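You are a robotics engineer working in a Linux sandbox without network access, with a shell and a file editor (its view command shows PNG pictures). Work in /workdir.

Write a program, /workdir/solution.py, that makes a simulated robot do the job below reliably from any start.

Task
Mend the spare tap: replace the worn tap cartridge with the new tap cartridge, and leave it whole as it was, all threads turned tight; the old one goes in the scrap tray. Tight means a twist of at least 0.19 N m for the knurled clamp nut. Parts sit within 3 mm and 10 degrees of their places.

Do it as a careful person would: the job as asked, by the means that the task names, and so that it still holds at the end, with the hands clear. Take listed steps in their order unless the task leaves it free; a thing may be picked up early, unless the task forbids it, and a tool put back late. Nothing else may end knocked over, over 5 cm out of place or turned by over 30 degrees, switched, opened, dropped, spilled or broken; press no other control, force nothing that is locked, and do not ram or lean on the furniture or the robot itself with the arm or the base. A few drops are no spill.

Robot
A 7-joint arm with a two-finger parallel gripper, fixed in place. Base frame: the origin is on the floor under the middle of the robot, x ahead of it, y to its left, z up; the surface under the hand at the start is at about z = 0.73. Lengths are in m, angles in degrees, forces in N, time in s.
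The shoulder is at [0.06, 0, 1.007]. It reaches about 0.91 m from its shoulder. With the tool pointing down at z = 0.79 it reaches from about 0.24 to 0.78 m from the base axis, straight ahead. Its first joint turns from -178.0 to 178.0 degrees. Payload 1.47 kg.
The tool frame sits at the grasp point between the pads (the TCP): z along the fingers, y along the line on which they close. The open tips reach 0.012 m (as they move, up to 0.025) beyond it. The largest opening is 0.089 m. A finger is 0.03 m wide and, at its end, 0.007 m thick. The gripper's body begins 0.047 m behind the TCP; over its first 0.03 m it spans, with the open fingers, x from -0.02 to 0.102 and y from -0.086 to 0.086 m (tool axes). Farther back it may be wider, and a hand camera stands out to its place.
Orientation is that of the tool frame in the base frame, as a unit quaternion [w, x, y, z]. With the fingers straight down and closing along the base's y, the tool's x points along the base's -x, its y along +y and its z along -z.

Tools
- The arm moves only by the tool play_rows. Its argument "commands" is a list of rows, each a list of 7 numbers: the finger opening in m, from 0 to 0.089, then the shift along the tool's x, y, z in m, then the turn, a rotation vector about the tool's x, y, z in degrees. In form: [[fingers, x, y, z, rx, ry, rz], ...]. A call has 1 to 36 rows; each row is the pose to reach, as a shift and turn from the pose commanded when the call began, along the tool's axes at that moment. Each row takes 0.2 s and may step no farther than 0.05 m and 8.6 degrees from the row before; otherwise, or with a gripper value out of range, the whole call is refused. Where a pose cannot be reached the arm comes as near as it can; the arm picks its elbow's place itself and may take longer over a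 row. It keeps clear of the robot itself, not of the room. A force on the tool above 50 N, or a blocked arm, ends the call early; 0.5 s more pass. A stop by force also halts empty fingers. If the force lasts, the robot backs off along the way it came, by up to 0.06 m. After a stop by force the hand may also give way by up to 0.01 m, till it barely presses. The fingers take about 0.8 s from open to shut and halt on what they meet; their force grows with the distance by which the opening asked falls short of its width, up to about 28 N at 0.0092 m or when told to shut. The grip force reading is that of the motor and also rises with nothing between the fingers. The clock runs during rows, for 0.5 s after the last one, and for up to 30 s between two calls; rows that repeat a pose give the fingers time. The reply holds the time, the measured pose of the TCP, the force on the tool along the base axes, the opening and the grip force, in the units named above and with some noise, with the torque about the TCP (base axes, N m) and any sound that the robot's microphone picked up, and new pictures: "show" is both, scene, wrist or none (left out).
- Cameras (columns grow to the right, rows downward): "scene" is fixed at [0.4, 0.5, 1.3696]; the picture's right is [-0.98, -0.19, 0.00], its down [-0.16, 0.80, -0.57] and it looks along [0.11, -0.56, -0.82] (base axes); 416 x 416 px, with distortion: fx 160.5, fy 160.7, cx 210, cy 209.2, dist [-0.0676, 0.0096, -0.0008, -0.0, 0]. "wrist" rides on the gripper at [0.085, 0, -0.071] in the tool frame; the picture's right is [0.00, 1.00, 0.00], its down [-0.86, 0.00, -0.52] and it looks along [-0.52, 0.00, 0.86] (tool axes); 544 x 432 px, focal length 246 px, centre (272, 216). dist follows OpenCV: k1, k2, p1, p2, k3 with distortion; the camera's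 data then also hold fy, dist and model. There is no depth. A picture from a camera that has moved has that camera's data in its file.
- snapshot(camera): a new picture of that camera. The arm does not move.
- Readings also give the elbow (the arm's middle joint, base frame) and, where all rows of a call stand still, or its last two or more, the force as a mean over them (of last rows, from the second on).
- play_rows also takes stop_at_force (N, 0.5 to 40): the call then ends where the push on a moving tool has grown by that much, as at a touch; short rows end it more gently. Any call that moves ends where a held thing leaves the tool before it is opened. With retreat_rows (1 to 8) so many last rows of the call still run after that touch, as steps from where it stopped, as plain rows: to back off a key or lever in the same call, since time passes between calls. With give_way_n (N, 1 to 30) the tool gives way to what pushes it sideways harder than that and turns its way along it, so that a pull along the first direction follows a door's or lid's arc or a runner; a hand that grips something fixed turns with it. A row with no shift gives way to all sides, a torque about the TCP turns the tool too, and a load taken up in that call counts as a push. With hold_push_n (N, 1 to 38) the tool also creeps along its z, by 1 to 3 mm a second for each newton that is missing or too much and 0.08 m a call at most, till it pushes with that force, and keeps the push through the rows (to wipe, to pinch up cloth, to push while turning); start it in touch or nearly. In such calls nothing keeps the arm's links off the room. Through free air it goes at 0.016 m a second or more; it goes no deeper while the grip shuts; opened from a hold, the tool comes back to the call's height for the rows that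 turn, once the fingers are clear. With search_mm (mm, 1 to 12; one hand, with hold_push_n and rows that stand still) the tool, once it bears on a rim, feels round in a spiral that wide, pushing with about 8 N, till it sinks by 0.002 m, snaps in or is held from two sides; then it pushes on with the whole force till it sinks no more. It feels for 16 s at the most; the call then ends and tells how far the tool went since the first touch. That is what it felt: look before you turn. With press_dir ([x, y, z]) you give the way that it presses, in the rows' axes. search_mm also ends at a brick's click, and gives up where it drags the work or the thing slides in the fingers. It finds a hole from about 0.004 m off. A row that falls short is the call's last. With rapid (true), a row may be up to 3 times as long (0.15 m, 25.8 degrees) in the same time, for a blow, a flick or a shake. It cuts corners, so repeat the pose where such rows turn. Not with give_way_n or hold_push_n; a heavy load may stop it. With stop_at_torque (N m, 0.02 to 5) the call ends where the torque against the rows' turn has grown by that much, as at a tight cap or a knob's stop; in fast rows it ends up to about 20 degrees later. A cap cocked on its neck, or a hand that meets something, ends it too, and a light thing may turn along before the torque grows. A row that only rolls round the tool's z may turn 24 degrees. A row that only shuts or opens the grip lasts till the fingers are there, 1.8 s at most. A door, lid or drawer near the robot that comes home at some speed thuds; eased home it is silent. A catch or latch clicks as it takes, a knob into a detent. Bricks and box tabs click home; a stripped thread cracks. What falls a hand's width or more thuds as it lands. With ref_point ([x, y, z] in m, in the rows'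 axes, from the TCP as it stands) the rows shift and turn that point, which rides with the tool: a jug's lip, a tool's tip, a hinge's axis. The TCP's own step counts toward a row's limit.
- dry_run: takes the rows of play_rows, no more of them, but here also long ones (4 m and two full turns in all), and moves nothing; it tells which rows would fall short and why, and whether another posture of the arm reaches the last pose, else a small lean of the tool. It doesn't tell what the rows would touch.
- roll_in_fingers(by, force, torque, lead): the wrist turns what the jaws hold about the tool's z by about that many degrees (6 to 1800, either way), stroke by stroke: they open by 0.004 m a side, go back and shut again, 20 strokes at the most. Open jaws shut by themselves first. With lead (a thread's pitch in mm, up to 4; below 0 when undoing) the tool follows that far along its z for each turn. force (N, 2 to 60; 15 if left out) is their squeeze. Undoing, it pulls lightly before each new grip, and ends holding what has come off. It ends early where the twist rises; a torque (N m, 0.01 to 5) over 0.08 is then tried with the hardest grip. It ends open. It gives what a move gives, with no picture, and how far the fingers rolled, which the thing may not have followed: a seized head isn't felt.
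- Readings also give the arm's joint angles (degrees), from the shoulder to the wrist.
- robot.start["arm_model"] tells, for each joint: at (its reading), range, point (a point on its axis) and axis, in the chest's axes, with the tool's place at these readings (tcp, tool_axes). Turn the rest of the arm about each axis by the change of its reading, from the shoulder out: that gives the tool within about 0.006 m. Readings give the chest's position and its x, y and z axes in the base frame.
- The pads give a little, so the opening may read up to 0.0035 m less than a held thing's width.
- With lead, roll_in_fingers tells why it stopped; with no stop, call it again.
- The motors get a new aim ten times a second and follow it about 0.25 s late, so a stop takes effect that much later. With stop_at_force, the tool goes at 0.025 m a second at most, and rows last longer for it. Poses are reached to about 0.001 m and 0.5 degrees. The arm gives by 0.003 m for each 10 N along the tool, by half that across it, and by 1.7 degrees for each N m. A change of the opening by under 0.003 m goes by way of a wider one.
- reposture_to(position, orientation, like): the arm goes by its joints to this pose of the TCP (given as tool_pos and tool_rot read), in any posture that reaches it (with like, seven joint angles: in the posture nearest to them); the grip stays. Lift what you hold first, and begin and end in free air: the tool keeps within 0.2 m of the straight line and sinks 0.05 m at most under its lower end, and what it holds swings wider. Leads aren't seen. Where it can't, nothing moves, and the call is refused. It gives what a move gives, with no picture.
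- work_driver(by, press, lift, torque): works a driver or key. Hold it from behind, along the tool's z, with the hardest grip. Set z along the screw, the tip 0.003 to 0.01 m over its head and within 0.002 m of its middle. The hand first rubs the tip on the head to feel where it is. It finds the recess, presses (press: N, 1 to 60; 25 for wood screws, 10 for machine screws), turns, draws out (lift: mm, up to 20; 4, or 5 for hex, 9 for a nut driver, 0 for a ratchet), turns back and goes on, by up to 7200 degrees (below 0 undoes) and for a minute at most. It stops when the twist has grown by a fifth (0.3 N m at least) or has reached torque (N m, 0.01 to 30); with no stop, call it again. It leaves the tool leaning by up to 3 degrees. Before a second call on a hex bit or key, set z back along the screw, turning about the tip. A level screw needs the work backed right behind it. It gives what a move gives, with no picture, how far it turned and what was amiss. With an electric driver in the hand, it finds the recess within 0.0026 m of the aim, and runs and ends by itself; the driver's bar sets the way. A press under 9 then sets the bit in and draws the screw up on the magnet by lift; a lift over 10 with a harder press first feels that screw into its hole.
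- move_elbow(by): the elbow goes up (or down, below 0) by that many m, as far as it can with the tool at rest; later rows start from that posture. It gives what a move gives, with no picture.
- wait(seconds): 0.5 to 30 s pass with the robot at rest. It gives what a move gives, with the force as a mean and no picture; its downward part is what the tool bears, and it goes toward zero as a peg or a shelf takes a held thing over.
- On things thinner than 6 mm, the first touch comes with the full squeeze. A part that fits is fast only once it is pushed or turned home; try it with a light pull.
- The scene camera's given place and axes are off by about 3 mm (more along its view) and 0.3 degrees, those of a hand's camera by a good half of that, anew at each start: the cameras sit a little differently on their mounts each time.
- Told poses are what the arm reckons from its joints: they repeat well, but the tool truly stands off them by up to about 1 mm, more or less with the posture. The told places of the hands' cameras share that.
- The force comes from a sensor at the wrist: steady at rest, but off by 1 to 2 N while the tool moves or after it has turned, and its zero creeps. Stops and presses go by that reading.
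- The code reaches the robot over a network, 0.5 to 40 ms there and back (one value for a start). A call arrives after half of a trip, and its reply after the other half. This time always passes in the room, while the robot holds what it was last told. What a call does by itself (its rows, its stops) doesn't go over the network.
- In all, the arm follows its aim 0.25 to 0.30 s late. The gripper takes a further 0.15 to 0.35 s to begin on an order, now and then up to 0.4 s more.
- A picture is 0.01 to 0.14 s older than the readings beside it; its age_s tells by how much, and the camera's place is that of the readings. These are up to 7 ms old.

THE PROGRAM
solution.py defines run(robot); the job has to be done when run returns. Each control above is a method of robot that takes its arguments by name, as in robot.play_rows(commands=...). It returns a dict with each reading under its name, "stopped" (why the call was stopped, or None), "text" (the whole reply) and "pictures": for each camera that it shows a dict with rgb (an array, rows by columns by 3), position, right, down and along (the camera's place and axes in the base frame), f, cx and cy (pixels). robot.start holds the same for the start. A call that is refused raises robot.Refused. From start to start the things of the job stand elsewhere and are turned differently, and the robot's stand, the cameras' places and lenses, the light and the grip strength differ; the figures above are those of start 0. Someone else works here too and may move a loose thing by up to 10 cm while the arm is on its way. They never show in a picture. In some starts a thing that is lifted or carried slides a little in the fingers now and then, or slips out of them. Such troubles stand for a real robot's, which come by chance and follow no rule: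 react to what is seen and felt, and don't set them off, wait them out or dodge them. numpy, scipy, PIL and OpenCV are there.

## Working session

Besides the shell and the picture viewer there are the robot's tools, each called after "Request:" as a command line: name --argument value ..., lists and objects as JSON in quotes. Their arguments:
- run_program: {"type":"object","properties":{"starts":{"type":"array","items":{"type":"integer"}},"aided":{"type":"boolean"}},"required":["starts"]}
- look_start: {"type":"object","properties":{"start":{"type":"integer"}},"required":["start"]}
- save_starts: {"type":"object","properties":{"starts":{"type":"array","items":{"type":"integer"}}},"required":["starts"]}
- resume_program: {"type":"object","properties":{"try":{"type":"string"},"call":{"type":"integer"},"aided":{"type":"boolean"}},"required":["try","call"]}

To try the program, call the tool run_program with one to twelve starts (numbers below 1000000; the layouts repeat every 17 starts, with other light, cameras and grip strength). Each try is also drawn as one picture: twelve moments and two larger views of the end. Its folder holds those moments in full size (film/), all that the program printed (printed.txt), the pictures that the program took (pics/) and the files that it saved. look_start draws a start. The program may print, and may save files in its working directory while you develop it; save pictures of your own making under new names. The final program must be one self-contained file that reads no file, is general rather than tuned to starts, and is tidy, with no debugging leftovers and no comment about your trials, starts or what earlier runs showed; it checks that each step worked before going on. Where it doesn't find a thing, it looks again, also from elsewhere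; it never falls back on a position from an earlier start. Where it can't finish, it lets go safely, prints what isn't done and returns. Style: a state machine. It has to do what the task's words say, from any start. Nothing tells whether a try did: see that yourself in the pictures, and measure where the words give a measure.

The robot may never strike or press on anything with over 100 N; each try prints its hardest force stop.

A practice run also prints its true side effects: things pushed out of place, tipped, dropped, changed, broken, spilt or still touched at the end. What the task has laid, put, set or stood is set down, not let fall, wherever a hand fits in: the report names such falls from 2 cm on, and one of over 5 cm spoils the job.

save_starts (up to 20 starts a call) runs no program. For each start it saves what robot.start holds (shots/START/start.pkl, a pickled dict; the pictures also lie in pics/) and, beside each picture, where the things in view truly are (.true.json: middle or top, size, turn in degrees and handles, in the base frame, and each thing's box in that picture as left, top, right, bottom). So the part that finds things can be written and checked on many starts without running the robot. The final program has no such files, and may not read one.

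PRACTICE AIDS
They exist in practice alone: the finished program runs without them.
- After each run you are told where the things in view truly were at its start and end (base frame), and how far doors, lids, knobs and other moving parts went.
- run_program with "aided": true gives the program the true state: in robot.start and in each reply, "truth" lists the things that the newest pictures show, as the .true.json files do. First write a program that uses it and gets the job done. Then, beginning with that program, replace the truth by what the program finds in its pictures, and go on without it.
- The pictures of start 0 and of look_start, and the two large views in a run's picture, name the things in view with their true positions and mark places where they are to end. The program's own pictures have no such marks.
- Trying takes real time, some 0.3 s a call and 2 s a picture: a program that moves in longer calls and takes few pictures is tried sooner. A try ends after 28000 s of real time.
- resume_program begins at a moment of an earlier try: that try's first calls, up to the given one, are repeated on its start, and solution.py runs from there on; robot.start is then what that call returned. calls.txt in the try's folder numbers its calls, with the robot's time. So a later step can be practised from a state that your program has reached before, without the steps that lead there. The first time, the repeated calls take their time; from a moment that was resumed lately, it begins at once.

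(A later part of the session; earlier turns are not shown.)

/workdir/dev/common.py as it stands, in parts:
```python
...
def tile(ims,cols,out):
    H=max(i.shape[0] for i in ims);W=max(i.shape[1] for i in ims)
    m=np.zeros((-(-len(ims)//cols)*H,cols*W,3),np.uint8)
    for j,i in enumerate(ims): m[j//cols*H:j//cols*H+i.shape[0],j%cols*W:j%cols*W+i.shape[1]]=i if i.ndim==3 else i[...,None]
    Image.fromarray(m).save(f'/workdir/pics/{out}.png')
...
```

```bash
cd /workdir; dev/build; cat src/10_basics.py src/30_view.py src/40_fit.py; grep -n "open(\|pickle\|truth\|LOG\|np.save\|imwrite" solution.py; python -m pyflakes solution.py 2>&1 | head
```

```text
"""Mend the spare tap: swap its worn cartridge for the new one and put it together again.

The job is a state machine (class Job, at the end). Before it come, in this order: the
parts' shapes, the hand camera, fitting shapes to pictures, the map of the bench, the arm,
and the skills that the states use. Lengths are in m and angles in degrees.
"""
from dataclasses import dataclass, field
from enum import Enum, auto
from functools import cached_property, lru_cache

import cv2
import numpy as np
from scipy import ndimage
from scipy.optimize import least_squares
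from scipy.spatial import ConvexHull, cKDTree
from scipy.spatial.transform import Rotation

MM = 0.001
UP = np.array([0.0, 0.0, 1.0])
DOWN = np.diag([-1.0, 1.0, -1.0])
WIDE = 0.088


class Trouble(Exception):
    """A step did not work."""


class Slipped(Trouble):
    """The held part has left the fingers."""


class Lost(Trouble):
    """A thing was looked for all along the bench in vain."""


# ---------------------------------------------------------------- geometry

def ramp(x, zero, one):
    return np.clip((x - zero) / (one - zero), 0, 1)


def wrap(angle):
    return (angle + 180.0) % 360.0 - 180.0


def heading(angle):
    return np.array([np.cos(np.radians(angle)), np.sin(np.radians(angle)), 0.0])


def bearing(v):
    return float(np.degrees(np.arctan2(v[1], v[0])))


def flat_distance(a, b):
    return float(np.hypot(a[0] - b[0], a[1] - b[1]))


def at_height(p, z):
    return np.array([p[0], p[1], z])


def turn(x=0.0, y=0.0, z=0.0):
    """The matrix of a rotation vector."""
    return cv2.Rodrigues(np.radians([x, y, z]))[0]


def turn_vector(R):
    return Rotation.from_matrix(R).as_rotvec(degrees=True)


def tool_turn(yaw, lean=0.0, cant=0.0):
    """Fingers down with the camera looking towards yaw; a lean above 0 raises the camera."""
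    return turn(z=yaw) @ turn(y=lean) @ turn(x=cant) @ DOWN


def tool_angles(R):
    return Rotation.from_matrix(R @ DOWN).as_euler("ZYX", degrees=True)


@dataclass
class Pose:
    p: np.ndarray
    R: np.ndarray = field(default_factory=lambda: np.eye(3))

    def apply(self, points):
        return points @ self.R.T + self.p

    def inverse(self):
        return Pose(-self.R.T @ self.p, self.R.T)

    def shifted(self, by):
        return Pose(self.p + by, self.R)

    def __matmul__(self, other):
        return Pose(self.apply(other.p), self.R @ other.R)

    @property
    def yaw(self):
        return bearing(self.R[:, 0])

    @property
    def tilt(self):
        return float(np.degrees(np.arccos(np.clip(self.R[2, 2], -1, 1))))


# ---------------------------------------------------------------- the hand camera

def sample(image, uv):
    """Bilinear values of an image at points of shape (..., 2); 0 outside it."""
    flat = uv.reshape(-1, 2)
    grid = np.zeros((len(flat) // 256 + 1, 256, 2), np.float32)
    grid.reshape(-1, 2)[:len(flat)] = flat
    values = cv2.remap(image, grid, None, cv2.INTER_LINEAR)
    return values.reshape(-1, *image.shape[2:])[:len(flat)].reshape(uv.shape[:-1] + image.shape[2:])


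class View:
    """A picture of the hand camera, scaled so that the bench is about white."""

    def __init__(self, picture, tool, opening, mount):
        self.tool = tool
        axes = np.array([picture["right"], picture["down"], picture["along"]], float)
        self.told = Pose(np.array(picture["position"], float), axes.T)
        self.camera = self.told @ mount
        self.f = float(picture["f"])
        self.centre = np.array([picture["cx"], picture["cy"]], float) - 0.5
        raw = cv2.GaussianBlur(picture["rgb"].astype(np.float32), (0, 0), 0.7)
        self.clear = self.unhidden(raw.shape[:2], opening)
        pixels = raw[::3, ::3][self.clear[::3, ::3] > 0]
        light = pixels.min(axis=1)
        low, high = np.percentile(light, [65, 90])
        self.rgb = raw / np.median(pixels[(light >= low) & (light <= high)], axis=0).clip(1)
        self.colours = {}

    def unhidden(self, size, opening):
        """1 where the gripper is not in the way."""
        clear = np.ones(size, np.uint8)
        for block in gripper_blocks(opening):
            uv = self.project(self.tool.apply(block))
            cv2.fillConvexPoly(clear, cv2.convexHull(np.round(uv).astype(np.int32)), 0)
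        return cv2.erode(clear, np.ones((9, 9), np.uint8), borderValue=0).astype(np.float32)

    def scale(self, points):
        """Pixels for each metre at these points."""
        return self.f / np.maximum((points - self.camera.p) @ self.camera.R[:, 2], 0.005)

    def project(self, points):
        return (points - self.camera.p) @ self.camera.R[:, :2] * self.scale(points)[..., None] + self.centre

    def shows(self, points):
        """The share of the points that lie in the picture, clear of the gripper."""
        return float(sample(self.clear, self.project(points)).mean())

    def on_level(self, uv, z):
        """Where the rays through these pixels meet the height z."""
        xy = (np.asarray(uv, float) - self.centre) / self.f
        ray = xy @ self.camera.R[:, :2].T + self.camera.R[:, 2]
        return self.camera.p + ray * ((z - self.camera.p[2]) / np.minimum(ray[..., 2], -1e-3))[..., None]

    def colour(self, name):
        """How well each pixel, from 0 to 1, matches one of the job's colours."""
        if name not in self.colours:
            r, g, b = np.moveaxis(np.log(self.rgb + 0.05), -1, 0)
            light = self.rgb.mean(axis=2)
            around = cv2.blur(cv2.dilate(cv2.blur(light, (9, 9)), np.ones((61, 61))), (41, 41))
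            light = light / around.clip(0.8, 1.1)
            plain = ramp(np.maximum(abs(r - g), abs(g - b)), 0.2, 0.1)
            tests = {
                "red": lambda: ramp(r - g, 0.35, 0.6) * ramp(g - b, 0.45, 0.25),
                "blue": lambda: ramp(b - r, 0.2, 0.42),
                "brass": lambda: ramp(g - b, 0.3, 0.55) * ramp(r - g, 0.55, 0.4),
                "brown": lambda: (ramp(r - b, 0.12, 0.25) * ramp(r - g, 0.4, 0.27) * ramp(g - b, 0.6, 0.35)
                                  * ramp(light, 0.85, 0.65)),
                "black": lambda: plain * ramp(light, 0.48, 0.33),
                "grey": lambda: plain * ramp(r - b, 0.14, 0.0) * ramp(light, 0.75, 0.6) * ramp(light, 0.15, 0.32),
                "white": lambda: ramp(abs(r - b), 0.35, 0.2) * ramp(light, 0.55, 0.8),
            }
            self.colours[name] = (tests[name]() * self.clear).astype(np.float32)
        return self.colours[name]

    def dot_pairs(self):
        """Pixel places (red, blue) of neighbouring dots, as on top of the handle."""
        r, g, b = np.moveaxis(self.rgb, -1, 0)
        dots = []
        for excess in (r - np.maximum(g, b), b - r):
            strong = (excess / (self.rgb.mean(axis=2) + 0.1) > 0.28) & (self.clear > 0)
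            count, labels, stats, _ = cv2.connectedComponentsWithStats(strong.astype(np.uint8))
            dots.append([])
            for i in range(1, count):
                x, y, w, h, area = stats[i]
                if 5 <= area <= 700 and area > 0.45 * w * h:
                    weight = excess[y:y + h, x:x + w] * (labels[y:y + h, x:x + w] == i)
                    row, column = ndimage.center_of_mass(ramp(weight / weight.max(), 0.3, 0.7))
                    dots[-1].append((np.array([x + column, y + row]), max(w, h)))
        return [np.array([red, blue]) for red, a in dots[0] for blue, b in dots[1]
                if np.linalg.norm(red - blue) < a + b + 2 and 0.4 < a / b < 2.5]


# ---------------------------------------------------------------- fitting shapes to pictures

SLIDING = np.array([1, 1, 0, 0, 0, 1])
LEVEL = np.array([1, 1, 1, 0, 0, 1])
LOOSE = np.ones(6)
SPREAD = np.random.default_rng(0).uniform(-1, 1, (900, 6))


def sliding(shape, pose):
    """The directions in which a thing on the bench can be seen to have moved: the turn of a round outline cannot."""
    return SLIDING * ([1] * 5 + [shape in (HANDLE, TRAY) or 1 < pose.tilt < 179])


def hull_sides(uv):
    """Corner numbers of a convex hull and the outward normal of the side after each."""
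    order = cv2.convexHull(uv.astype(np.float32), returnPoints=False)[:, 0]
    side = np.roll(uv[order], -1, axis=0) - uv[order]
    length = np.linalg.norm(side, axis=1).clip(1e-9)
    return order, side[:, ::-1] * [1, -1] / length[:, None], length


def outline(shape, pose, view):
    """The edges that a view should show: points on the shape, picture normals, and which are rims of holes."""
    pictured = [view.project(pose.apply(piece)) for piece in shape.pieces]
    hulls = [hull_sides(uv) for uv in pictured]
    spacing = max(1.5, sum(hull[2].sum() for hull in hulls) / 90)
    points, normals, inner = [], [], []
    for i, (piece, (order, outward, length)) in enumerate(zip(shape.pieces, hulls)):
        ends = np.cumsum(length)
        along = np.arange(min(spacing, ends[-1]) / 2, ends[-1], spacing)
        side = np.searchsorted(ends, along)
        share = ((ends[side] - along) / length[side])[:, None]
        spots = share * piece[order[side]] + (1 - share) * piece[np.roll(order, -1)[side]]
        uv, seen = view.project(pose.apply(spots)) + 0.5 * outward[side], np.ones(len(side), bool)
        for j, (corners, facing, _) in enumerate(hulls):
            if j != i:
                seen &= (uv @ facing.T - (pictured[j][corners] * facing).sum(axis=1)).max(axis=1) > 0
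        points.append(spots[seen])
        normals.append(outward[side][seen])
    outer = sum(map(len, points))
    eye = pose.inverse().apply(view.camera.p)
    for radius, z, facing in shape.holes:
        if facing * (eye[2] - z * MM) > 0.25 * np.linalg.norm(eye):
            rim = ring(radius, z, 24)
            uv = view.project(pose.apply(rim))
            side = np.roll(uv, -1, axis=0) - np.roll(uv, 1, axis=0)
            points.append(rim)
            normals.append(side[:, ::-1] * [1, -1] / np.linalg.norm(side, axis=1, keepdims=True))
    points, normals = np.concatenate(points), np.concatenate(normals)
    seen = sample(view.clear, view.project(pose.apply(points))) > 0.99
    return points[seen], normals[seen], (np.arange(len(points)) >= outer)[seen]


class Edges:
    """The edges that a view shows along the normals of a shape's outline, within some reach of it."""

    def __init__(self, shape, pose, view, reach):
        points, normals, inner = outline(shape, pose, view)
        world, middle = pose.apply(points), pose.apply(shape.middle)
        uv = view.project(world)
        by_shift = ((view.project(world[:, None] + MM * np.eye(3)) - uv[:, None]) * normals[:, None]).sum(axis=2)
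        self.flow = np.hstack([by_shift, np.radians(np.cross((world - middle) / MM, by_shift))])
        self.reach = float(np.clip(reach * view.scale(middle), 2, 50))
        steps = np.arange(-np.ceil(self.reach) - 2, np.ceil(self.reach) + 3)
        lines = uv[:, None] + steps[None, :, None] * normals[:, None]
        rgb, tint = sample(view.rgb, lines), sample(view.colour(shape.colour), lines)
        slope = np.linalg.norm(rgb[:, 2:] - rgb[:, :-2], axis=2)
        before, here, after = slope[:, :-2], slope[:, 1:-1], slope[:, 2:]
        contrast = here / (rgb[:, 2:-2].mean(axis=2) + 0.25)
        colour_ends = np.where(inner[:, None], 1, tint[:, :-4] - tint[:, 4:])
        self.clearness = ((here >= before) * (here > after) * contrast / (contrast + 0.1) * ramp(contrast, 0.03, 0.1)
                          * (0.6 + 0.4 * colour_ends))
        self.offsets = steps[2:-2] + np.clip((after - before) / (4 * here - 2 * (before + after)).clip(1e-6), -0.5, 0.5)

    def nearest(self):
        """For each outline point: how many pixels off its likeliest edge lies, and how clear that is."""
        best = np.argmax(self.clearness * np.exp(-0.7 * (self.offsets / self.reach) ** 2), axis=1)
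        return self.offsets[np.arange(len(best)), best], self.clearness[np.arange(len(best)), best]

    def votes(self, moves):
        """How much edge the outline would meet after each of these moves."""
        spread = ndimage.maximum_filter1d(self.clearness, 2 * int(self.reach / 10) + 1, axis=1)
        spread = np.pad(ndimage.gaussian_filter1d(spread, max(0.6, self.reach / 15), axis=1), ((0, 0), (1, 1)))
        at = np.clip(np.rint(self.flow @ moves.T) + spread.shape[1] // 2, 0, spread.shape[1] - 1).astype(int)
        return np.take_along_axis(spread, at, axis=1).sum(axis=0)


def moved(shape, pose, move):
    """A pose after a shift (mm) and a turn about the thing's middle."""
    middle, R = pose.apply(shape.middle), turn(*move[3:])
    return Pose(middle + move[:3] * MM + R @ (pose.p - middle), R @ pose.R)


def align(shape, pose, views, free, shift, angle):
    """The move of a pose, within a shift (mm) and an angle, that meets most edges."""
    moves = SPREAD * free * np.repeat([shift, angle], 3)
    votes = sum(Edges(shape, pose, view, 1.5 * shift * MM).votes(moves) for view in views)
    return moved(shape, pose, moves[np.argmax(votes - 0.01 * abs(moves).sum(axis=1))])


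def refine(shape, pose, views, free=SLIDING, reaches=(4, 2.5, 1.5, 1, 1)):
    """Moves a pose in its free directions till its outline lies on the pictures' edges."""
    for reach in reaches:
        edges = [Edges(shape, pose, view, reach * MM) for view in views]
        flow = np.concatenate([e.flow for e in edges]) * free
        wanted, trust = np.concatenate([e.nearest() for e in edges], axis=1)
        spread = np.concatenate([np.full(len(e.flow), e.reach / 4) for e in edges])
        weight = trust
        for _ in range(4):
            move = np.linalg.solve(flow.T @ (weight[:, None] * flow) + 0.05 * np.eye(6), flow.T @ (weight * wanted))
            weight = trust / (1 + ((flow @ move - wanted) / spread) ** 2)
        pose = moved(shape, pose, move)
    return pose


def showing(shape, pose, views, count=4):
    """The views that show a thing best."""
    body = pose.apply(shape.filling)
    views = [view for view in views if view.shows(body) > 0.7]
    return sorted(views, key=lambda view: np.linalg.norm(view.camera.p - pose.p))[:count]


def agreement(shape, pose, views):
    """How well edges and colour bear a pose out, from 0 to about 0.8."""
    scores = []
    for view in showing(shape, pose, views):
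        body = pose.apply(shape.filling)
        edges = Edges(shape, pose, view, 1.5 * MM)
        offsets, clearness = edges.nearest()
        met = (clearness * np.exp(-(1.7 * offsets / edges.reach) ** 2)).sum() / max(len(offsets), 10)
        fill = sample(view.colour(shape.colour), view.project(body)).mean() / view.shows(body)
        scores.append(met * (0.4 + 0.6 * ramp(fill, 0.1, 0.7)))
    return float(np.mean(scores)) if scores else 0.0


def likely_places(shape, views, grid, count):
    """The points of a grid at which the views agree on a patch of the thing's colour and size."""
    total, seen = np.zeros(len(grid)), np.zeros(len(grid))
    circle = ring(shape.width / MM, 0, 8)[:, :2]
    for view in views:
        uv, around = view.project(grid), view.scale(grid)[:, None, None] * circle
        core, inner, outer = (sample(view.colour(shape.colour), uv[:, None] + k * around).mean(axis=1)
                              for k in (0.2, 0.4, 0.9))
        total += (core + inner) / 2 - 0.8 * outer
        seen += sample(view.clear, uv)
    strength, places = total / (seen + 0.5), []
    while len(places) < count and strength.max(initial=0) > 0.08:
        places.append(grid[strength.argmax()])
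        strength[np.linalg.norm(grid - places[-1], axis=1) < 0.6 * shape.width] = 0
    return places


def resting(shape, R, middle, floor=None):
    """A pose with the thing's middle at, or with a floor over, a point."""
    p = middle - R @ shape.middle
    return Pose(p if floor is None else at_height(p, floor - (shape.points @ R[2]).min()), R)


def attitudes(shape, fallen=False, leaning=False):
    """Turns in which a thing may stand, lie or lean."""
    for x, y in ((0, 0),) + shape.rests * fallen + shape.leans * leaning:
        for yaw in range(0, 360, 360 if shape.round and y % 180 == 0 else 24):
            yield turn(z=yaw) @ turn(y=y) @ turn(x=x)


def best_fit(shape, views, guesses, free, floor=-np.inf):
    """(agreement, pose) of the best fit from these first guesses that is not sunk into the floor."""
    fits = []
    for pose in guesses:
        near = showing(shape, pose, views, 3)
        if near:
            pose = align(shape, align(shape, pose, near, free, 14, 14), near, free, 6, 10)
            pose = refine(shape, pose, near, free, (3,))
            if pose.apply(shape.points)[:, 2].min() > floor - 0.01:
                fits.append((agreement(shape, pose, near), pose, showing(shape, pose, views) or near))
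    fits.sort(key=lambda fit: -fit[0])
    poses = [refine(shape, pose, near, free) for _, pose, near in fits[:4]]
    return max(((agreement(shape, pose, views), pose) for pose in poses), key=lambda fit: fit[0], default=(0.0, None))


def right_way_round(shape, pose, views):
    """A round part's pose, turned end for end if the rims of its two openings show better that way."""
    def rim_contrast(guess):
        total = 0.0
        for view in showing(shape, guess, views):
            eye = guess.inverse().apply(view.camera.p) - shape.middle
            for radius, z, facing in shape.holes:
                inner, outer = (sample(view.rgb, view.project(guess.apply(ring(radius + k, z)))) for k in (-1.2, 1.2))
                contrast = np.linalg.norm(outer - inner, axis=1) / ((inner + outer).mean(axis=1) + 0.5)
                total += np.median(contrast) * ramp((facing * eye[2] - shape.middle[2]) / np.linalg.norm(eye), 0.1, 0.5)
        return total

    flipped = resting(shape, pose.R @ turn(x=180), pose.apply(shape.middle))
    return flipped if rim_contrast(flipped) > 1.2 * rim_contrast(pose) else pose


def level_grid(middle, radius, heights, step=0.006):
    ticks = np.arange(-radius, radius + step / 2, step)
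    grid = np.stack(np.meshgrid(middle[0] + ticks, middle[1] + ticks, heights), axis=-1).reshape(-1, 3)
    return grid[np.linalg.norm(grid[:, :2] - middle[:2], axis=1) <= radius]


def key_direction(pose, views):
    """The way that a standing cartridge's red key faces, or None if no view shows it."""
    yaws = np.arange(0, 360, 3)
    redness = np.zeros(len(yaws))
    for view in views:
        facing = ramp(abs(wrap(yaws - bearing(view.camera.p - pose.p))), 85, 70)
        keys = np.array([Pose(pose.p, turn(z=yaw)).apply(KEY) for yaw in yaws])
        r, g, b = np.moveaxis(np.log(sample(view.rgb, view.project(keys)) + 0.05), -1, 0)
        redness += facing * ramp(r - np.maximum(g, b), 0.12, 0.45).mean(axis=1)
    if redness.max() < 0.25:
        return None
    off = wrap(yaws - yaws[redness.argmax()])
    return float(yaws[redness.argmax()] + np.average(off, weights=redness * (abs(off) < 25)))


def calibrate(views, handle):
    """The camera's mount and the handle's pose, from its dots seen all round at a known height."""
    sightings = []
    for view in views:
        expected = view.project(handle.apply(DOTS))
        reach = 0.02 * view.scale(handle.p)
        pairs = [pair for pair in view.dot_pairs() if np.linalg.norm((pair - expected).mean(axis=0)) < reach]
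        if pairs:
            sightings.append((view, min(pairs, key=lambda pair: np.linalg.norm(np.diff(pair - expected, axis=0)))))
    if len(sightings) < 4:
        raise Trouble("the dots on the handle are not seen")

    def unpack(x):
        return Pose(x[:3] * MM, turn(*x[3:6])), Pose(handle.p + at_height(x[6:8] * MM, 0), turn(z=handle.yaw + x[8]))

    def misses(x):
        mount, pose = unpack(x)
        for view, _ in sightings:
            view.camera = view.told @ mount
        pixels = [(view.project(pose.apply(DOTS)) - pair).ravel() for view, pair in sightings]
        return np.r_[np.concatenate(pixels) / 0.3, x[:3] / 2, x[3:6] / 0.2]

    result = least_squares(misses, np.zeros(9), loss="soft_l1", f_scale=2)
    if np.median(abs(result.fun)) > 2:
        raise Trouble("the views of the handle do not agree")
    return unpack(result.x)
python3.13: No module named pyflakes
```

Request:
run_program --starts '[200,201,202,203,204,205,206,207,208,209,210,211]'

```text
start 200: the program ran to its end; ended at 644 s after 327 calls; force stops 0; side effects: none; picture: runs/030_start200/film.png
truly, at the start (base frame, m): tap cartridge middle [0.534, 0.113, 0.764], turned 150.0 degrees; tap cover middle [0.585, 0.35, 0.836], turned -90.0 degrees; tap handle middle [0.556, 0.35, 0.873], turned -90.0 degrees; scrap top [0.648, 0.079, 0.734], turned -93.0 degrees
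truly, at the end (base frame, m): tap cover middle [0.585, 0.35, 0.836], turned -90.0 degrees; tap handle middle [0.556, 0.35, 0.873], turned -90.0 degrees; worn tap cartridge middle [0.645, 0.079, 0.768], turned -90.0 degrees; scrap top [0.648, 0.079, 0.734], turned -93.0 degrees; tap leaflet middle [0.764, 0.392, 0.863], turned -89.0 degrees
The clamp nut is tight: it took 0.46 N m.
The tap is mended and the worn cartridge is in the scrap tray.

start 201: the program ran to its end; ended at 653 s after 322 calls; force stops 0; side effects: none; picture: runs/030_start201/film.png
truly, at the start (base frame, m): tap cartridge middle [0.444, 0.227, 0.764], turned -126.0 degrees; tap cover middle [0.485, 0.35, 0.836], turned -90.0 degrees; tap handle middle [0.456, 0.35, 0.873], turned -90.0 degrees; scrap top [0.603, 0.053, 0.734], turned -100.0 degrees; pump barrel middle [0.425, -0.035, 0.792], turned 0.0 degrees; tap leaflet middle [0.665, 0.365, 0.863], turned -95.0 degrees
truly, at the end (base frame, m): tap cover middle [0.485, 0.35, 0.836], turned -89.0 degrees; tap handle middle [0.456, 0.35, 0.873], turned -90.0 degrees; worn tap cartridge middle [0.6, 0.053, 0.768], turned -90.0 degrees; scrap top [0.603, 0.053, 0.734], turned -100.0 degrees; tap leaflet middle [0.665, 0.365, 0.863], turned -95.0 degrees
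The clamp nut is tight: it took 0.32 N m.
The tap is mended and the worn cartridge is in the scrap tray.

start 202: the program ran to its end; ended at 766 s after 383 calls; force stops 0; side effects: none; picture: runs/030_start202/film.png
truly, at the start (base frame, m): tap cartridge middle [0.388, 0.258, 0.764], turned -106.0 degrees; tap cover middle [0.385, 0.35, 0.836], turned -90.0 degrees; tap handle middle [0.356, 0.35, 0.873], turned -90.0 degrees; scrap top [0.483, 0.063, 0.734], turned -119.0 degrees; tap leaflet middle [0.583, 0.374, 0.863], turned -92.0 degrees
truly, at the end (base frame, m): tap cover middle [0.385, 0.35, 0.836], turned -91.0 degrees; tap handle middle [0.356, 0.35, 0.873], turned -90.0 degrees; worn tap cartridge middle [0.481, 0.063, 0.768], turned -90.0 degrees; scrap top [0.483, 0.063, 0.734], turned -119.0 degrees; tap leaflet middle [0.583, 0.374, 0.863], turned -92.0 degrees
SEAT: it slipped out of the fingers
The clamp nut is tight: it took 0.32 N m.
SEAT: it slipped out of the fingers
The tap is mended and the worn cartridge is in the scrap tray.

start 203: the program ran to its end; ended at 652 s after 335 calls; force stops 0; side effects: none; picture: runs/030_start203/film.png
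truly, at the start (base frame, m): tap cartridge middle [0.405, 0.449, 0.764], turned 13.0 degrees; tap cover middle [0.485, 0.5, 0.836], turned -90.0 degrees; tap handle middle [0.456, 0.5, 0.873], turned -90.0 degrees; scrap top [0.453, 0.275, 0.734], turned 28.0 degrees
truly, at the end (base frame, m): tap cover middle [0.485, 0.5, 0.836], turned -95.0 degrees; tap handle middle [0.456, 0.5, 0.873], turned -90.0 degrees; worn tap cartridge middle [0.451, 0.274, 0.768], turned -91.0 degrees; scrap top [0.453, 0.275, 0.734], turned 28.0 degrees; tap leaflet middle [0.644, 0.398, 0.863], turned -94.0 degrees; scrap tray middle [0.453, 0.275, 0.742], turned 28.0 degrees
The clamp nut is tight: it took 0.34 N m.
The tap is mended and the worn cartridge is in the scrap tray.

start 204: the program ran to its end; ended at 662 s after 337 calls; force stops 0; side effects: none; picture: runs/030_start204/film.png
truly, at the start (base frame, m): tap cartridge middle [0.358, 0.536, 0.764], turned -17.0 degrees; tap cover middle [0.385, 0.45, 0.836], turned -90.0 degrees; tap handle middle [0.356, 0.45, 0.873], turned -90.0 degrees; scrap top [0.538, 0.146, 0.734], turned -62.0 degrees
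truly, at the end (base frame, m): tap cover middle [0.385, 0.45, 0.836], turned -90.0 degrees; tap handle middle [0.356, 0.45, 0.873], turned -90.0 degrees; worn tap cartridge middle [0.537, 0.146, 0.768], turned -90.0 degrees; scrap top [0.538, 0.146, 0.734], turned -62.0 degrees; tap leaflet middle [0.568, 0.497, 0.863], turned -88.0 degrees
The clamp nut is tight: it took 0.35 N m.
The tap is mended and the worn cartridge is in the scrap tray.

start 205: the program ran to its end; ended at 1235 s after 551 calls; force stops 0; side effects: none; picture: runs/030_start205/film.png
truly, at the start (base frame, m): tap cartridge middle [0.493, 0.181, 0.764], turned -3.0 degrees; tap cover middle [0.485, 0.3, 0.836], turned -90.0 degrees; tap handle middle [0.456, 0.3, 0.873], turned -90.0 degrees; scrap top [0.556, 0.009, 0.734], turned -109.0 degrees; pump barrel middle [0.425, -0.085, 0.792], turned 0.0 degrees; scrap tray middle [0.556, 0.009, 0.742], turned -109.0 degrees; valve ball middle [0.425, -0.136, 0.761], turned 0.0 degrees; drying block middle [0.425, -0.151, 0.752], turned 90.0 degrees
truly, at the end (base frame, m): tap cover middle [0.485, 0.3, 0.836], turned -95.0 degrees; tap handle middle [0.456, 0.3, 0.873], turned -89.0 degrees; worn tap cartridge middle [0.43, 0.194, 0.745], turned -61.0 degrees; scrap top [0.413, 0.189, 0.734], turned 89.0 degrees; scrap tray middle [0.413, 0.189, 0.742], turned 89.0 degrees; tap leaflet middle [0.658, 0.301, 0.863], turned -90.0 degrees
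PUT_ASIDE: it slipped out of the fingers
STAND_UP: the fingers missed the clamp nut
SCRAP: it slipped out of the fingers
RECOVER: something keeps the hand from rising
The clamp nut is tight: it took 0.32 N m.
The tap is mended and the worn cartridge is in the scrap tray.

start 206: the program ran to its end; ended at 729 s after 358 calls; force stops 0; side effects: none; picture: runs/030_start206/film.png
truly, at the start (base frame, m): tap cartridge middle [0.462, -0.048, 0.764], turned 115.0 degrees; tap cover middle [0.661, 0.046, 0.836], turned -135.0 degrees; tap handle middle [0.641, 0.066, 0.873], turned -135.0 degrees; scrap top [0.477, -0.221, 0.734], turned -142.0 degrees; pump barrel middle [0.347, -0.184, 0.792], turned -45.0 degrees; valve ball middle [0.31, -0.22, 0.761], turned -45.0 degrees; drying block middle [0.3, -0.231, 0.752], turned 45.0 degrees
truly, at the end (base frame, m): tap cover middle [0.661, 0.046, 0.836], turned -135.0 degrees; tap handle middle [0.641, 0.066, 0.873], turned -135.0 degrees; worn tap cartridge middle [0.475, -0.219, 0.768], turned -135.0 degrees; scrap top [0.477, -0.221, 0.734], turned -142.0 degrees; tap leaflet middle [0.78, -0.073, 0.863], turned -137.0 degrees
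The clamp nut is tight: it took 0.34 N m.
The tap is mended and the worn cartridge is in the scrap tray.

start 207: the program ran to its end; ended at 754 s after 367 calls; force stops 0; side effects: none; picture: runs/030_start207/film.png
truly, at the start (base frame, m): tap cartridge middle [0.472, 0.154, 0.764], turned 46.0 degrees; tap cover middle [0.535, 0.35, 0.836], turned -90.0 degrees; tap handle middle [0.506, 0.35, 0.873], turned -90.0 degrees; scrap top [0.649, 0.017, 0.734], turned -79.0 degrees; pump barrel middle [0.475, -0.035, 0.792], turned 0.0 degrees; valve ball middle [0.475, -0.086, 0.761], turned 0.0 degrees; pump piston middle [0.475, -0.17, 0.759], turned 0.0 degrees; pump spring middle [0.475, -0.126, 0.749], turned 0.0 degrees; drying block middle [0.475, -0.101, 0.752], turned 90.0 degrees; dispenser jar middle [0.5, -0.27, 0.782], turned -90.0 degrees; pump head middle [0.57, -0.126, 0.741], turned 0.0 degrees; dispenser leaflet middle [0.729, -0.27, 0.863], turned -90.0 degrees
truly, at the end (base frame, m): tap cover middle [0.535, 0.35, 0.836], turned -90.0 degrees; tap handle middle [0.506, 0.35, 0.873], turned -90.0 degrees; worn tap cartridge middle [0.646, 0.017, 0.768], turned 170.0 degrees; scrap top [0.649, 0.017, 0.734], turned -79.0 degrees; tap leaflet middle [0.69, 0.322, 0.863], turned -93.0 degrees
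The clamp nut is tight: it took 0.33 N m.
SEAT: the handle does not go home
The tap is mended and the worn cartridge is in the scrap tray.

start 208: the program ran to its end; ended at 821 s after 410 calls; force stops 0; side effects: none; picture: runs/030_start208/film.png
truly, at the start (base frame, m): tap cartridge middle [0.454, -0.013, 0.764], turned 87.0 degrees; tap cover middle [0.435, 0.3, 0.836], turned -90.0 degrees; tap handle middle [0.406, 0.3, 0.873], turned -90.0 degrees; scrap top [0.586, 0.002, 0.734], turned -101.0 degrees; pump barrel middle [0.375, -0.085, 0.792], turned 0.0 degrees; valve ball middle [0.375, -0.136, 0.761], turned 0.0 degrees; drying block middle [0.375, -0.151, 0.752], turned 90.0 degrees; scrap tray middle [0.586, 0.002, 0.742], turned -101.0 degrees; tap leaflet middle [0.606, 0.312, 0.863], turned -84.0 degrees; pump spring middle [0.375, -0.176, 0.749], turned 0.0 degrees; pump head middle [0.47, -0.176, 0.741], turned 0.0 degrees
truly, at the end (base frame, m): tap cover middle [0.435, 0.3, 0.836], turned -88.0 degrees; tap handle middle [0.406, 0.301, 0.873], turned -91.0 degrees; worn tap cartridge middle [0.584, 0.002, 0.768], turned -90.0 degrees; scrap top [0.586, 0.002, 0.734], turned -101.0 degrees; tap leaflet middle [0.606, 0.312, 0.863], turned -84.0 degrees
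PULL_OFF: it slipped out of the fingers
The clamp nut is tight: it took 0.35 N m.
SEAT: it slipped out of the fingers
The tap is mended and the worn cartridge is in the scrap tray.

start 209: the program ran to its end; ended at 653 s after 346 calls; force stops 0; side effects: none; picture: runs/030_start209/film.png
truly, at the start (base frame, m): tap cartridge middle [0.118, 0.411, 0.764], turned 94.0 degrees; tap cover middle [0.06, 0.555, 0.836], turned -45.0 degrees; tap handle middle [0.04, 0.535, 0.873], turned -45.0 degrees; scrap top [0.33, 0.398, 0.734], turned -56.0 degrees; pump barrel middle [0.29, 0.24, 0.792], turned 45.0 degrees; tap leaflet middle [0.187, 0.694, 0.863], turned -49.0 degrees
truly, at the end (base frame, m): tap cover middle [0.06, 0.555, 0.836], turned -46.0 degrees; tap handle middle [0.04, 0.535, 0.873], turned -45.0 degrees; worn tap cartridge middle [0.328, 0.396, 0.768], turned -45.0 degrees; scrap top [0.33, 0.398, 0.734], turned -56.0 degrees; tap leaflet middle [0.187, 0.694, 0.863], turned -49.0 degrees
The clamp nut is tight: it took 0.30 N m.
The tap is mended and the worn cartridge is in the scrap tray.

start 210: the program ran to its end; ended at 679 s after 351 calls; force stops 0; side effects: none; picture: runs/030_start210/film.png
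truly, at the start (base frame, m): tap cartridge middle [0.6, 0.276, 0.764], turned -71.0 degrees; tap cover middle [0.585, 0.4, 0.836], turned -90.0 degrees; tap handle middle [0.556, 0.4, 0.873], turned -90.0 degrees; scrap top [0.653, 0.115, 0.734], turned -119.0 degrees
truly, at the end (base frame, m): tap cover middle [0.585, 0.4, 0.836], turned -90.0 degrees; tap handle middle [0.556, 0.4, 0.873], turned -90.0 degrees; worn tap cartridge middle [0.651, 0.115, 0.768], turned -90.0 degrees; scrap top [0.653, 0.115, 0.734], turned -119.0 degrees; tap leaflet middle [0.789, 0.438, 0.863], turned -90.0 degrees
The clamp nut is tight: it took 0.31 N m.
The tap is mended and the worn cartridge is in the scrap tray.

start 211: the program ran to its end; ended at 652 s after 332 calls; force stops 0; side effects: none; picture: runs/030_start211/film.png
truly, at the start (base frame, m): tap cartridge middle [0.464, 0.335, 0.764], turned -15.0 degrees; tap cover middle [0.535, 0.4, 0.836], turned -90.0 degrees; tap handle middle [0.506, 0.4, 0.873], turned -90.0 degrees; scrap top [0.507, 0.154, 0.734], turned 66.0 degrees
truly, at the end (base frame, m): tap cover middle [0.535, 0.4, 0.836], turned -90.0 degrees; tap handle middle [0.506, 0.4, 0.873], turned -90.0 degrees; worn tap cartridge middle [0.506, 0.154, 0.768], turned -90.0 degrees; scrap top [0.507, 0.154, 0.734], turned 66.0 degrees; tap leaflet middle [0.717, 0.428, 0.863], turned -90.0 degrees; scrap tray middle [0.507, 0.154, 0.742], turned 66.0 degrees
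The clamp nut is tight: it took 0.35 N m.
The tap is mended and the worn cartridge is in the scrap tray.
```

```bash
cd /workdir; cp solution.py dev/solution_030.py; ls runs/030_start205/pics | tr '\n' ' ' | cut -c1-2500; ls runs/030_start205/film
```

```text
000_scene.json 000_scene.png 000_wrist.json 000_wrist.png 004_wrist.json 004_wrist.png 007_wrist.json 007_wrist.png 009_wrist.json 009_wrist.png 011_wrist.json 011_wrist.png 013_wrist.json 013_wrist.png 016_wrist.json 016_wrist.png 021_wrist.json 021_wrist.png 023_wrist.json 023_wrist.png 029_wrist.json 029_wrist.png 038_wrist.json 038_wrist.png 041_wrist.json 041_wrist.png 043_wrist.json 043_wrist.png 047_wrist.json 047_wrist.png 050_wrist.json 050_wrist.png 052_wrist.json 052_wrist.png 054_wrist.json 054_wrist.png 057_wrist.json 057_wrist.png 059_wrist.json 059_wrist.png 061_wrist.json 061_wrist.png 064_wrist.json 064_wrist.png 066_wrist.json 066_wrist.png 068_wrist.json 068_wrist.png 071_wrist.json 071_wrist.png 074_wrist.json 074_wrist.png 077_wrist.json 077_wrist.png 079_wrist.json 079_wrist.png 081_wrist.json 081_wrist.png 084_wrist.json 084_wrist.png 086_wrist.json 086_wrist.png 088_wrist.json 088_wrist.png 091_wrist.json 091_wrist.png 093_wrist.json 093_wrist.png 095_wrist.json 095_wrist.png 098_wrist.json 098_wrist.png 110_wrist.json 110_wrist.png 116_wrist.json 116_wrist.png 126_wrist.json 126_wrist.png 132_wrist.json 132_wrist.png 197_wrist.json 197_wrist.png 199_wrist.json 199_wrist.png 201_wrist.json 201_wrist.png 204_wrist.json 204_wrist.png 206_wrist.json 206_wrist.png 208_wrist.json 208_wrist.png 212_wrist.json 212_wrist.png 220_wrist.json 220_wrist.png 232_wrist.json 232_wrist.png 236_wrist.json 236_wrist.png 239_wrist.json 239_wrist.png 250_wrist.json 250_wrist.png 252_wrist.json 252_wrist.png 254_wrist.json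 254_wrist.png 257_wrist.json 257_wrist.png 259_wrist.json 259_wrist.png 261_wrist.json 261_wrist.png 270_wrist.json 270_wrist.png 275_wrist.json 275_wrist.png 287_wrist.json 287_wrist.png 289_wrist.json 289_wrist.png 291_wrist.json 291_wrist.png 296_wrist.json 296_wrist.png 298_wrist.json 298_wrist.png 300_wrist.json 300_wrist.png 317_wrist.json 317_wrist.png 318_wrist.json 318_wrist.png 328_wrist.json 328_wrist.png 330_wrist.json 330_wrist.png 332_wrist.json 332_wrist.png 335_wrist.json 335_wrist.png 337_wrist.json 337_wrist.png 339_wrist.json 339_wrist.png 342_wrist.json 342_wrist.png 352_wrist.json 352_wrist.png 354_wrist.json 354_wrist.png 356_wrist.json 356_wrist.png 358_wrist.json 358_wrist.png 360_wrist.json 360_wrist.png 362_wrist.json 362_wrist.png 365_wrist.json 365_wrist.png 367_wrist.json 367_wrist.png 369_wrist.json 369_wrist.png 371_wrist.json 371_wrist.png 373_wrist.json 373_wrist.png 375_wrist.json 375_wrist.png 377_wr
00_0s.png
01_35s.png
02_73s.png
03_128s.png
04_179s.png
05_265s.png
06_433s.png
07_597s.png
08_785s.png
09_925s.png
10_1081s.png
11_1235s.png
```

View /workdir/runs/030_start205/film.png

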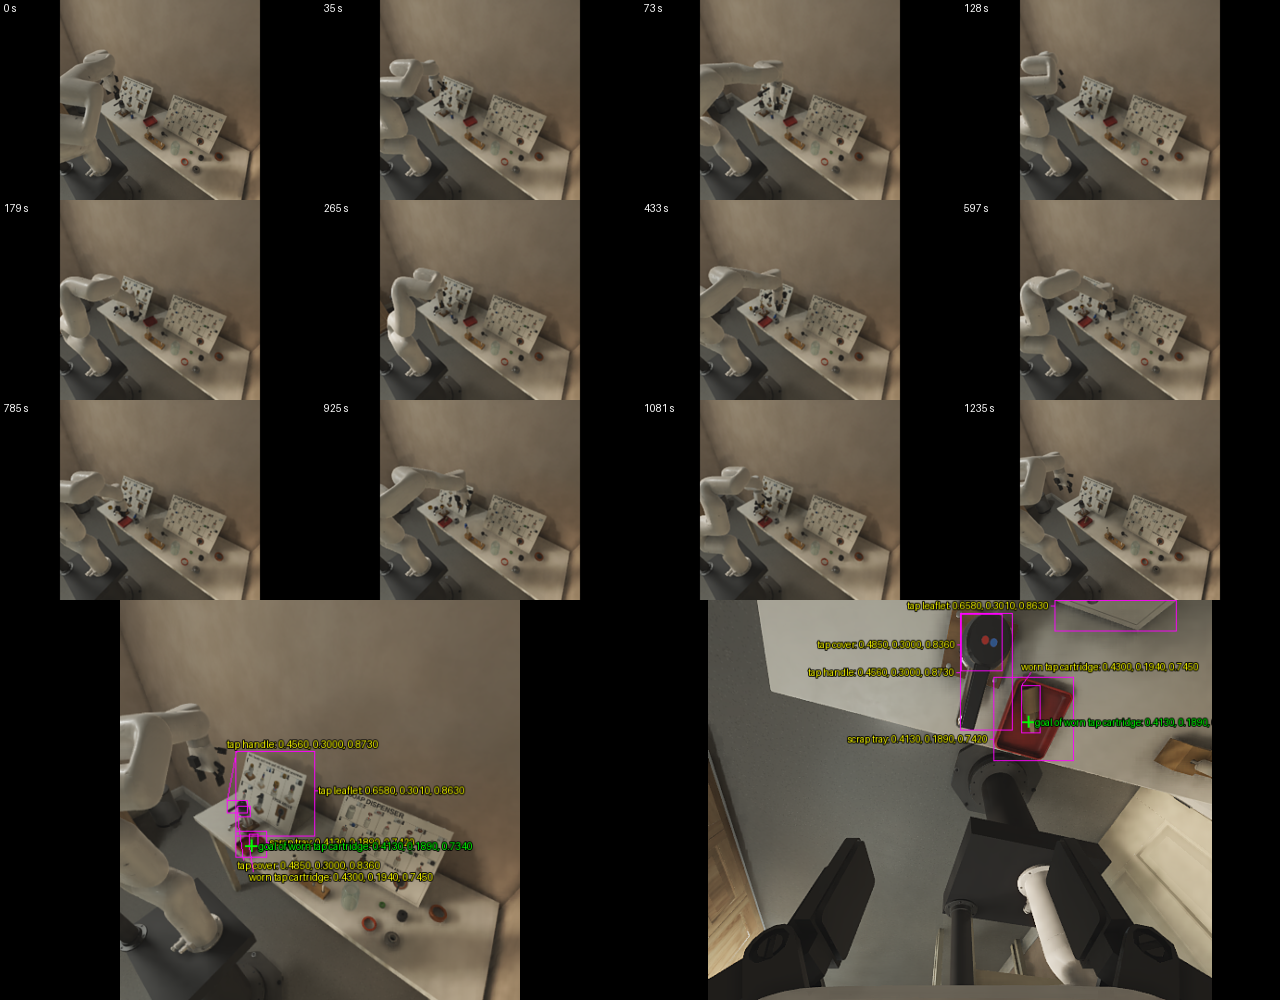

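```bash
cd /workdir; cat > /tmp/m.py <<'EOF'
from common import *
ims=[]
for n in (197,204,208,212,220,232,239,250,257):
    im=np.array(Image.open(f'/workdir/runs/030_start205/pics/{n}_wrist.png').convert('RGB')); im=cv2.resize(im,(435,346)); cv2.putText(im,str(n),(5,20),0,0.7,(255,0,255),2); ims.append(im)
tile(ims,3,'a')
EOF
dev/py /tmp/m.py; sed -n '192,240p' runs/030_start205/calls.txt | tr '\n' ';'
```

```text
192 412.8 s play_rows;193 414.1 s play_rows;194 421.4 s play_rows;195 421.4 s snapshot;196 422.7 s reposture_to;197 423.8 s reposture_to;198 428.4 s play_rows;199 428.4 s snapshot;200 433.0 s play_rows;201 433.0 s snapshot;202 439.8 s play_rows;203 441.4 s play_rows;204 444.6 s play_rows;205 452.3 s play_rows;206 454.2 s play_rows;207 455.0 s play_rows;208 457.4 s play_rows;209 458.9 s play_rows;210 463.9 s play_rows;211 463.9 s snapshot;212 468.5 s play_rows;213 468.6 s snapshot;214 473.2 s play_rows;215 473.2 s snapshot;216 482.4 s play_rows;217 482.4 s snapshot;218 487.0 s play_rows;219 487.0 s snapshot;220 491.6 s play_rows;221 491.6 s snapshot;222 495.6 s play_rows;223 496.6 s reposture_to;224 497.6 s reposture_to;225 498.6 s reposture_to;226 499.6 s reposture_to;227 505.4 s play_rows;228 508.0 s play_rows;229 508.0 s snapshot;230 511.2 s play_rows;231 513.1 s play_rows;232 515.7 s play_rows;233 520.0 s play_rows;234 520.0 s snapshot;235 521.5 s reposture_to;236 522.5 s reposture_to;237 523.5 s reposture_to;238 524.5 s reposture_to;239 525.9 s play_rows;240 529.3 s play_rows;
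```

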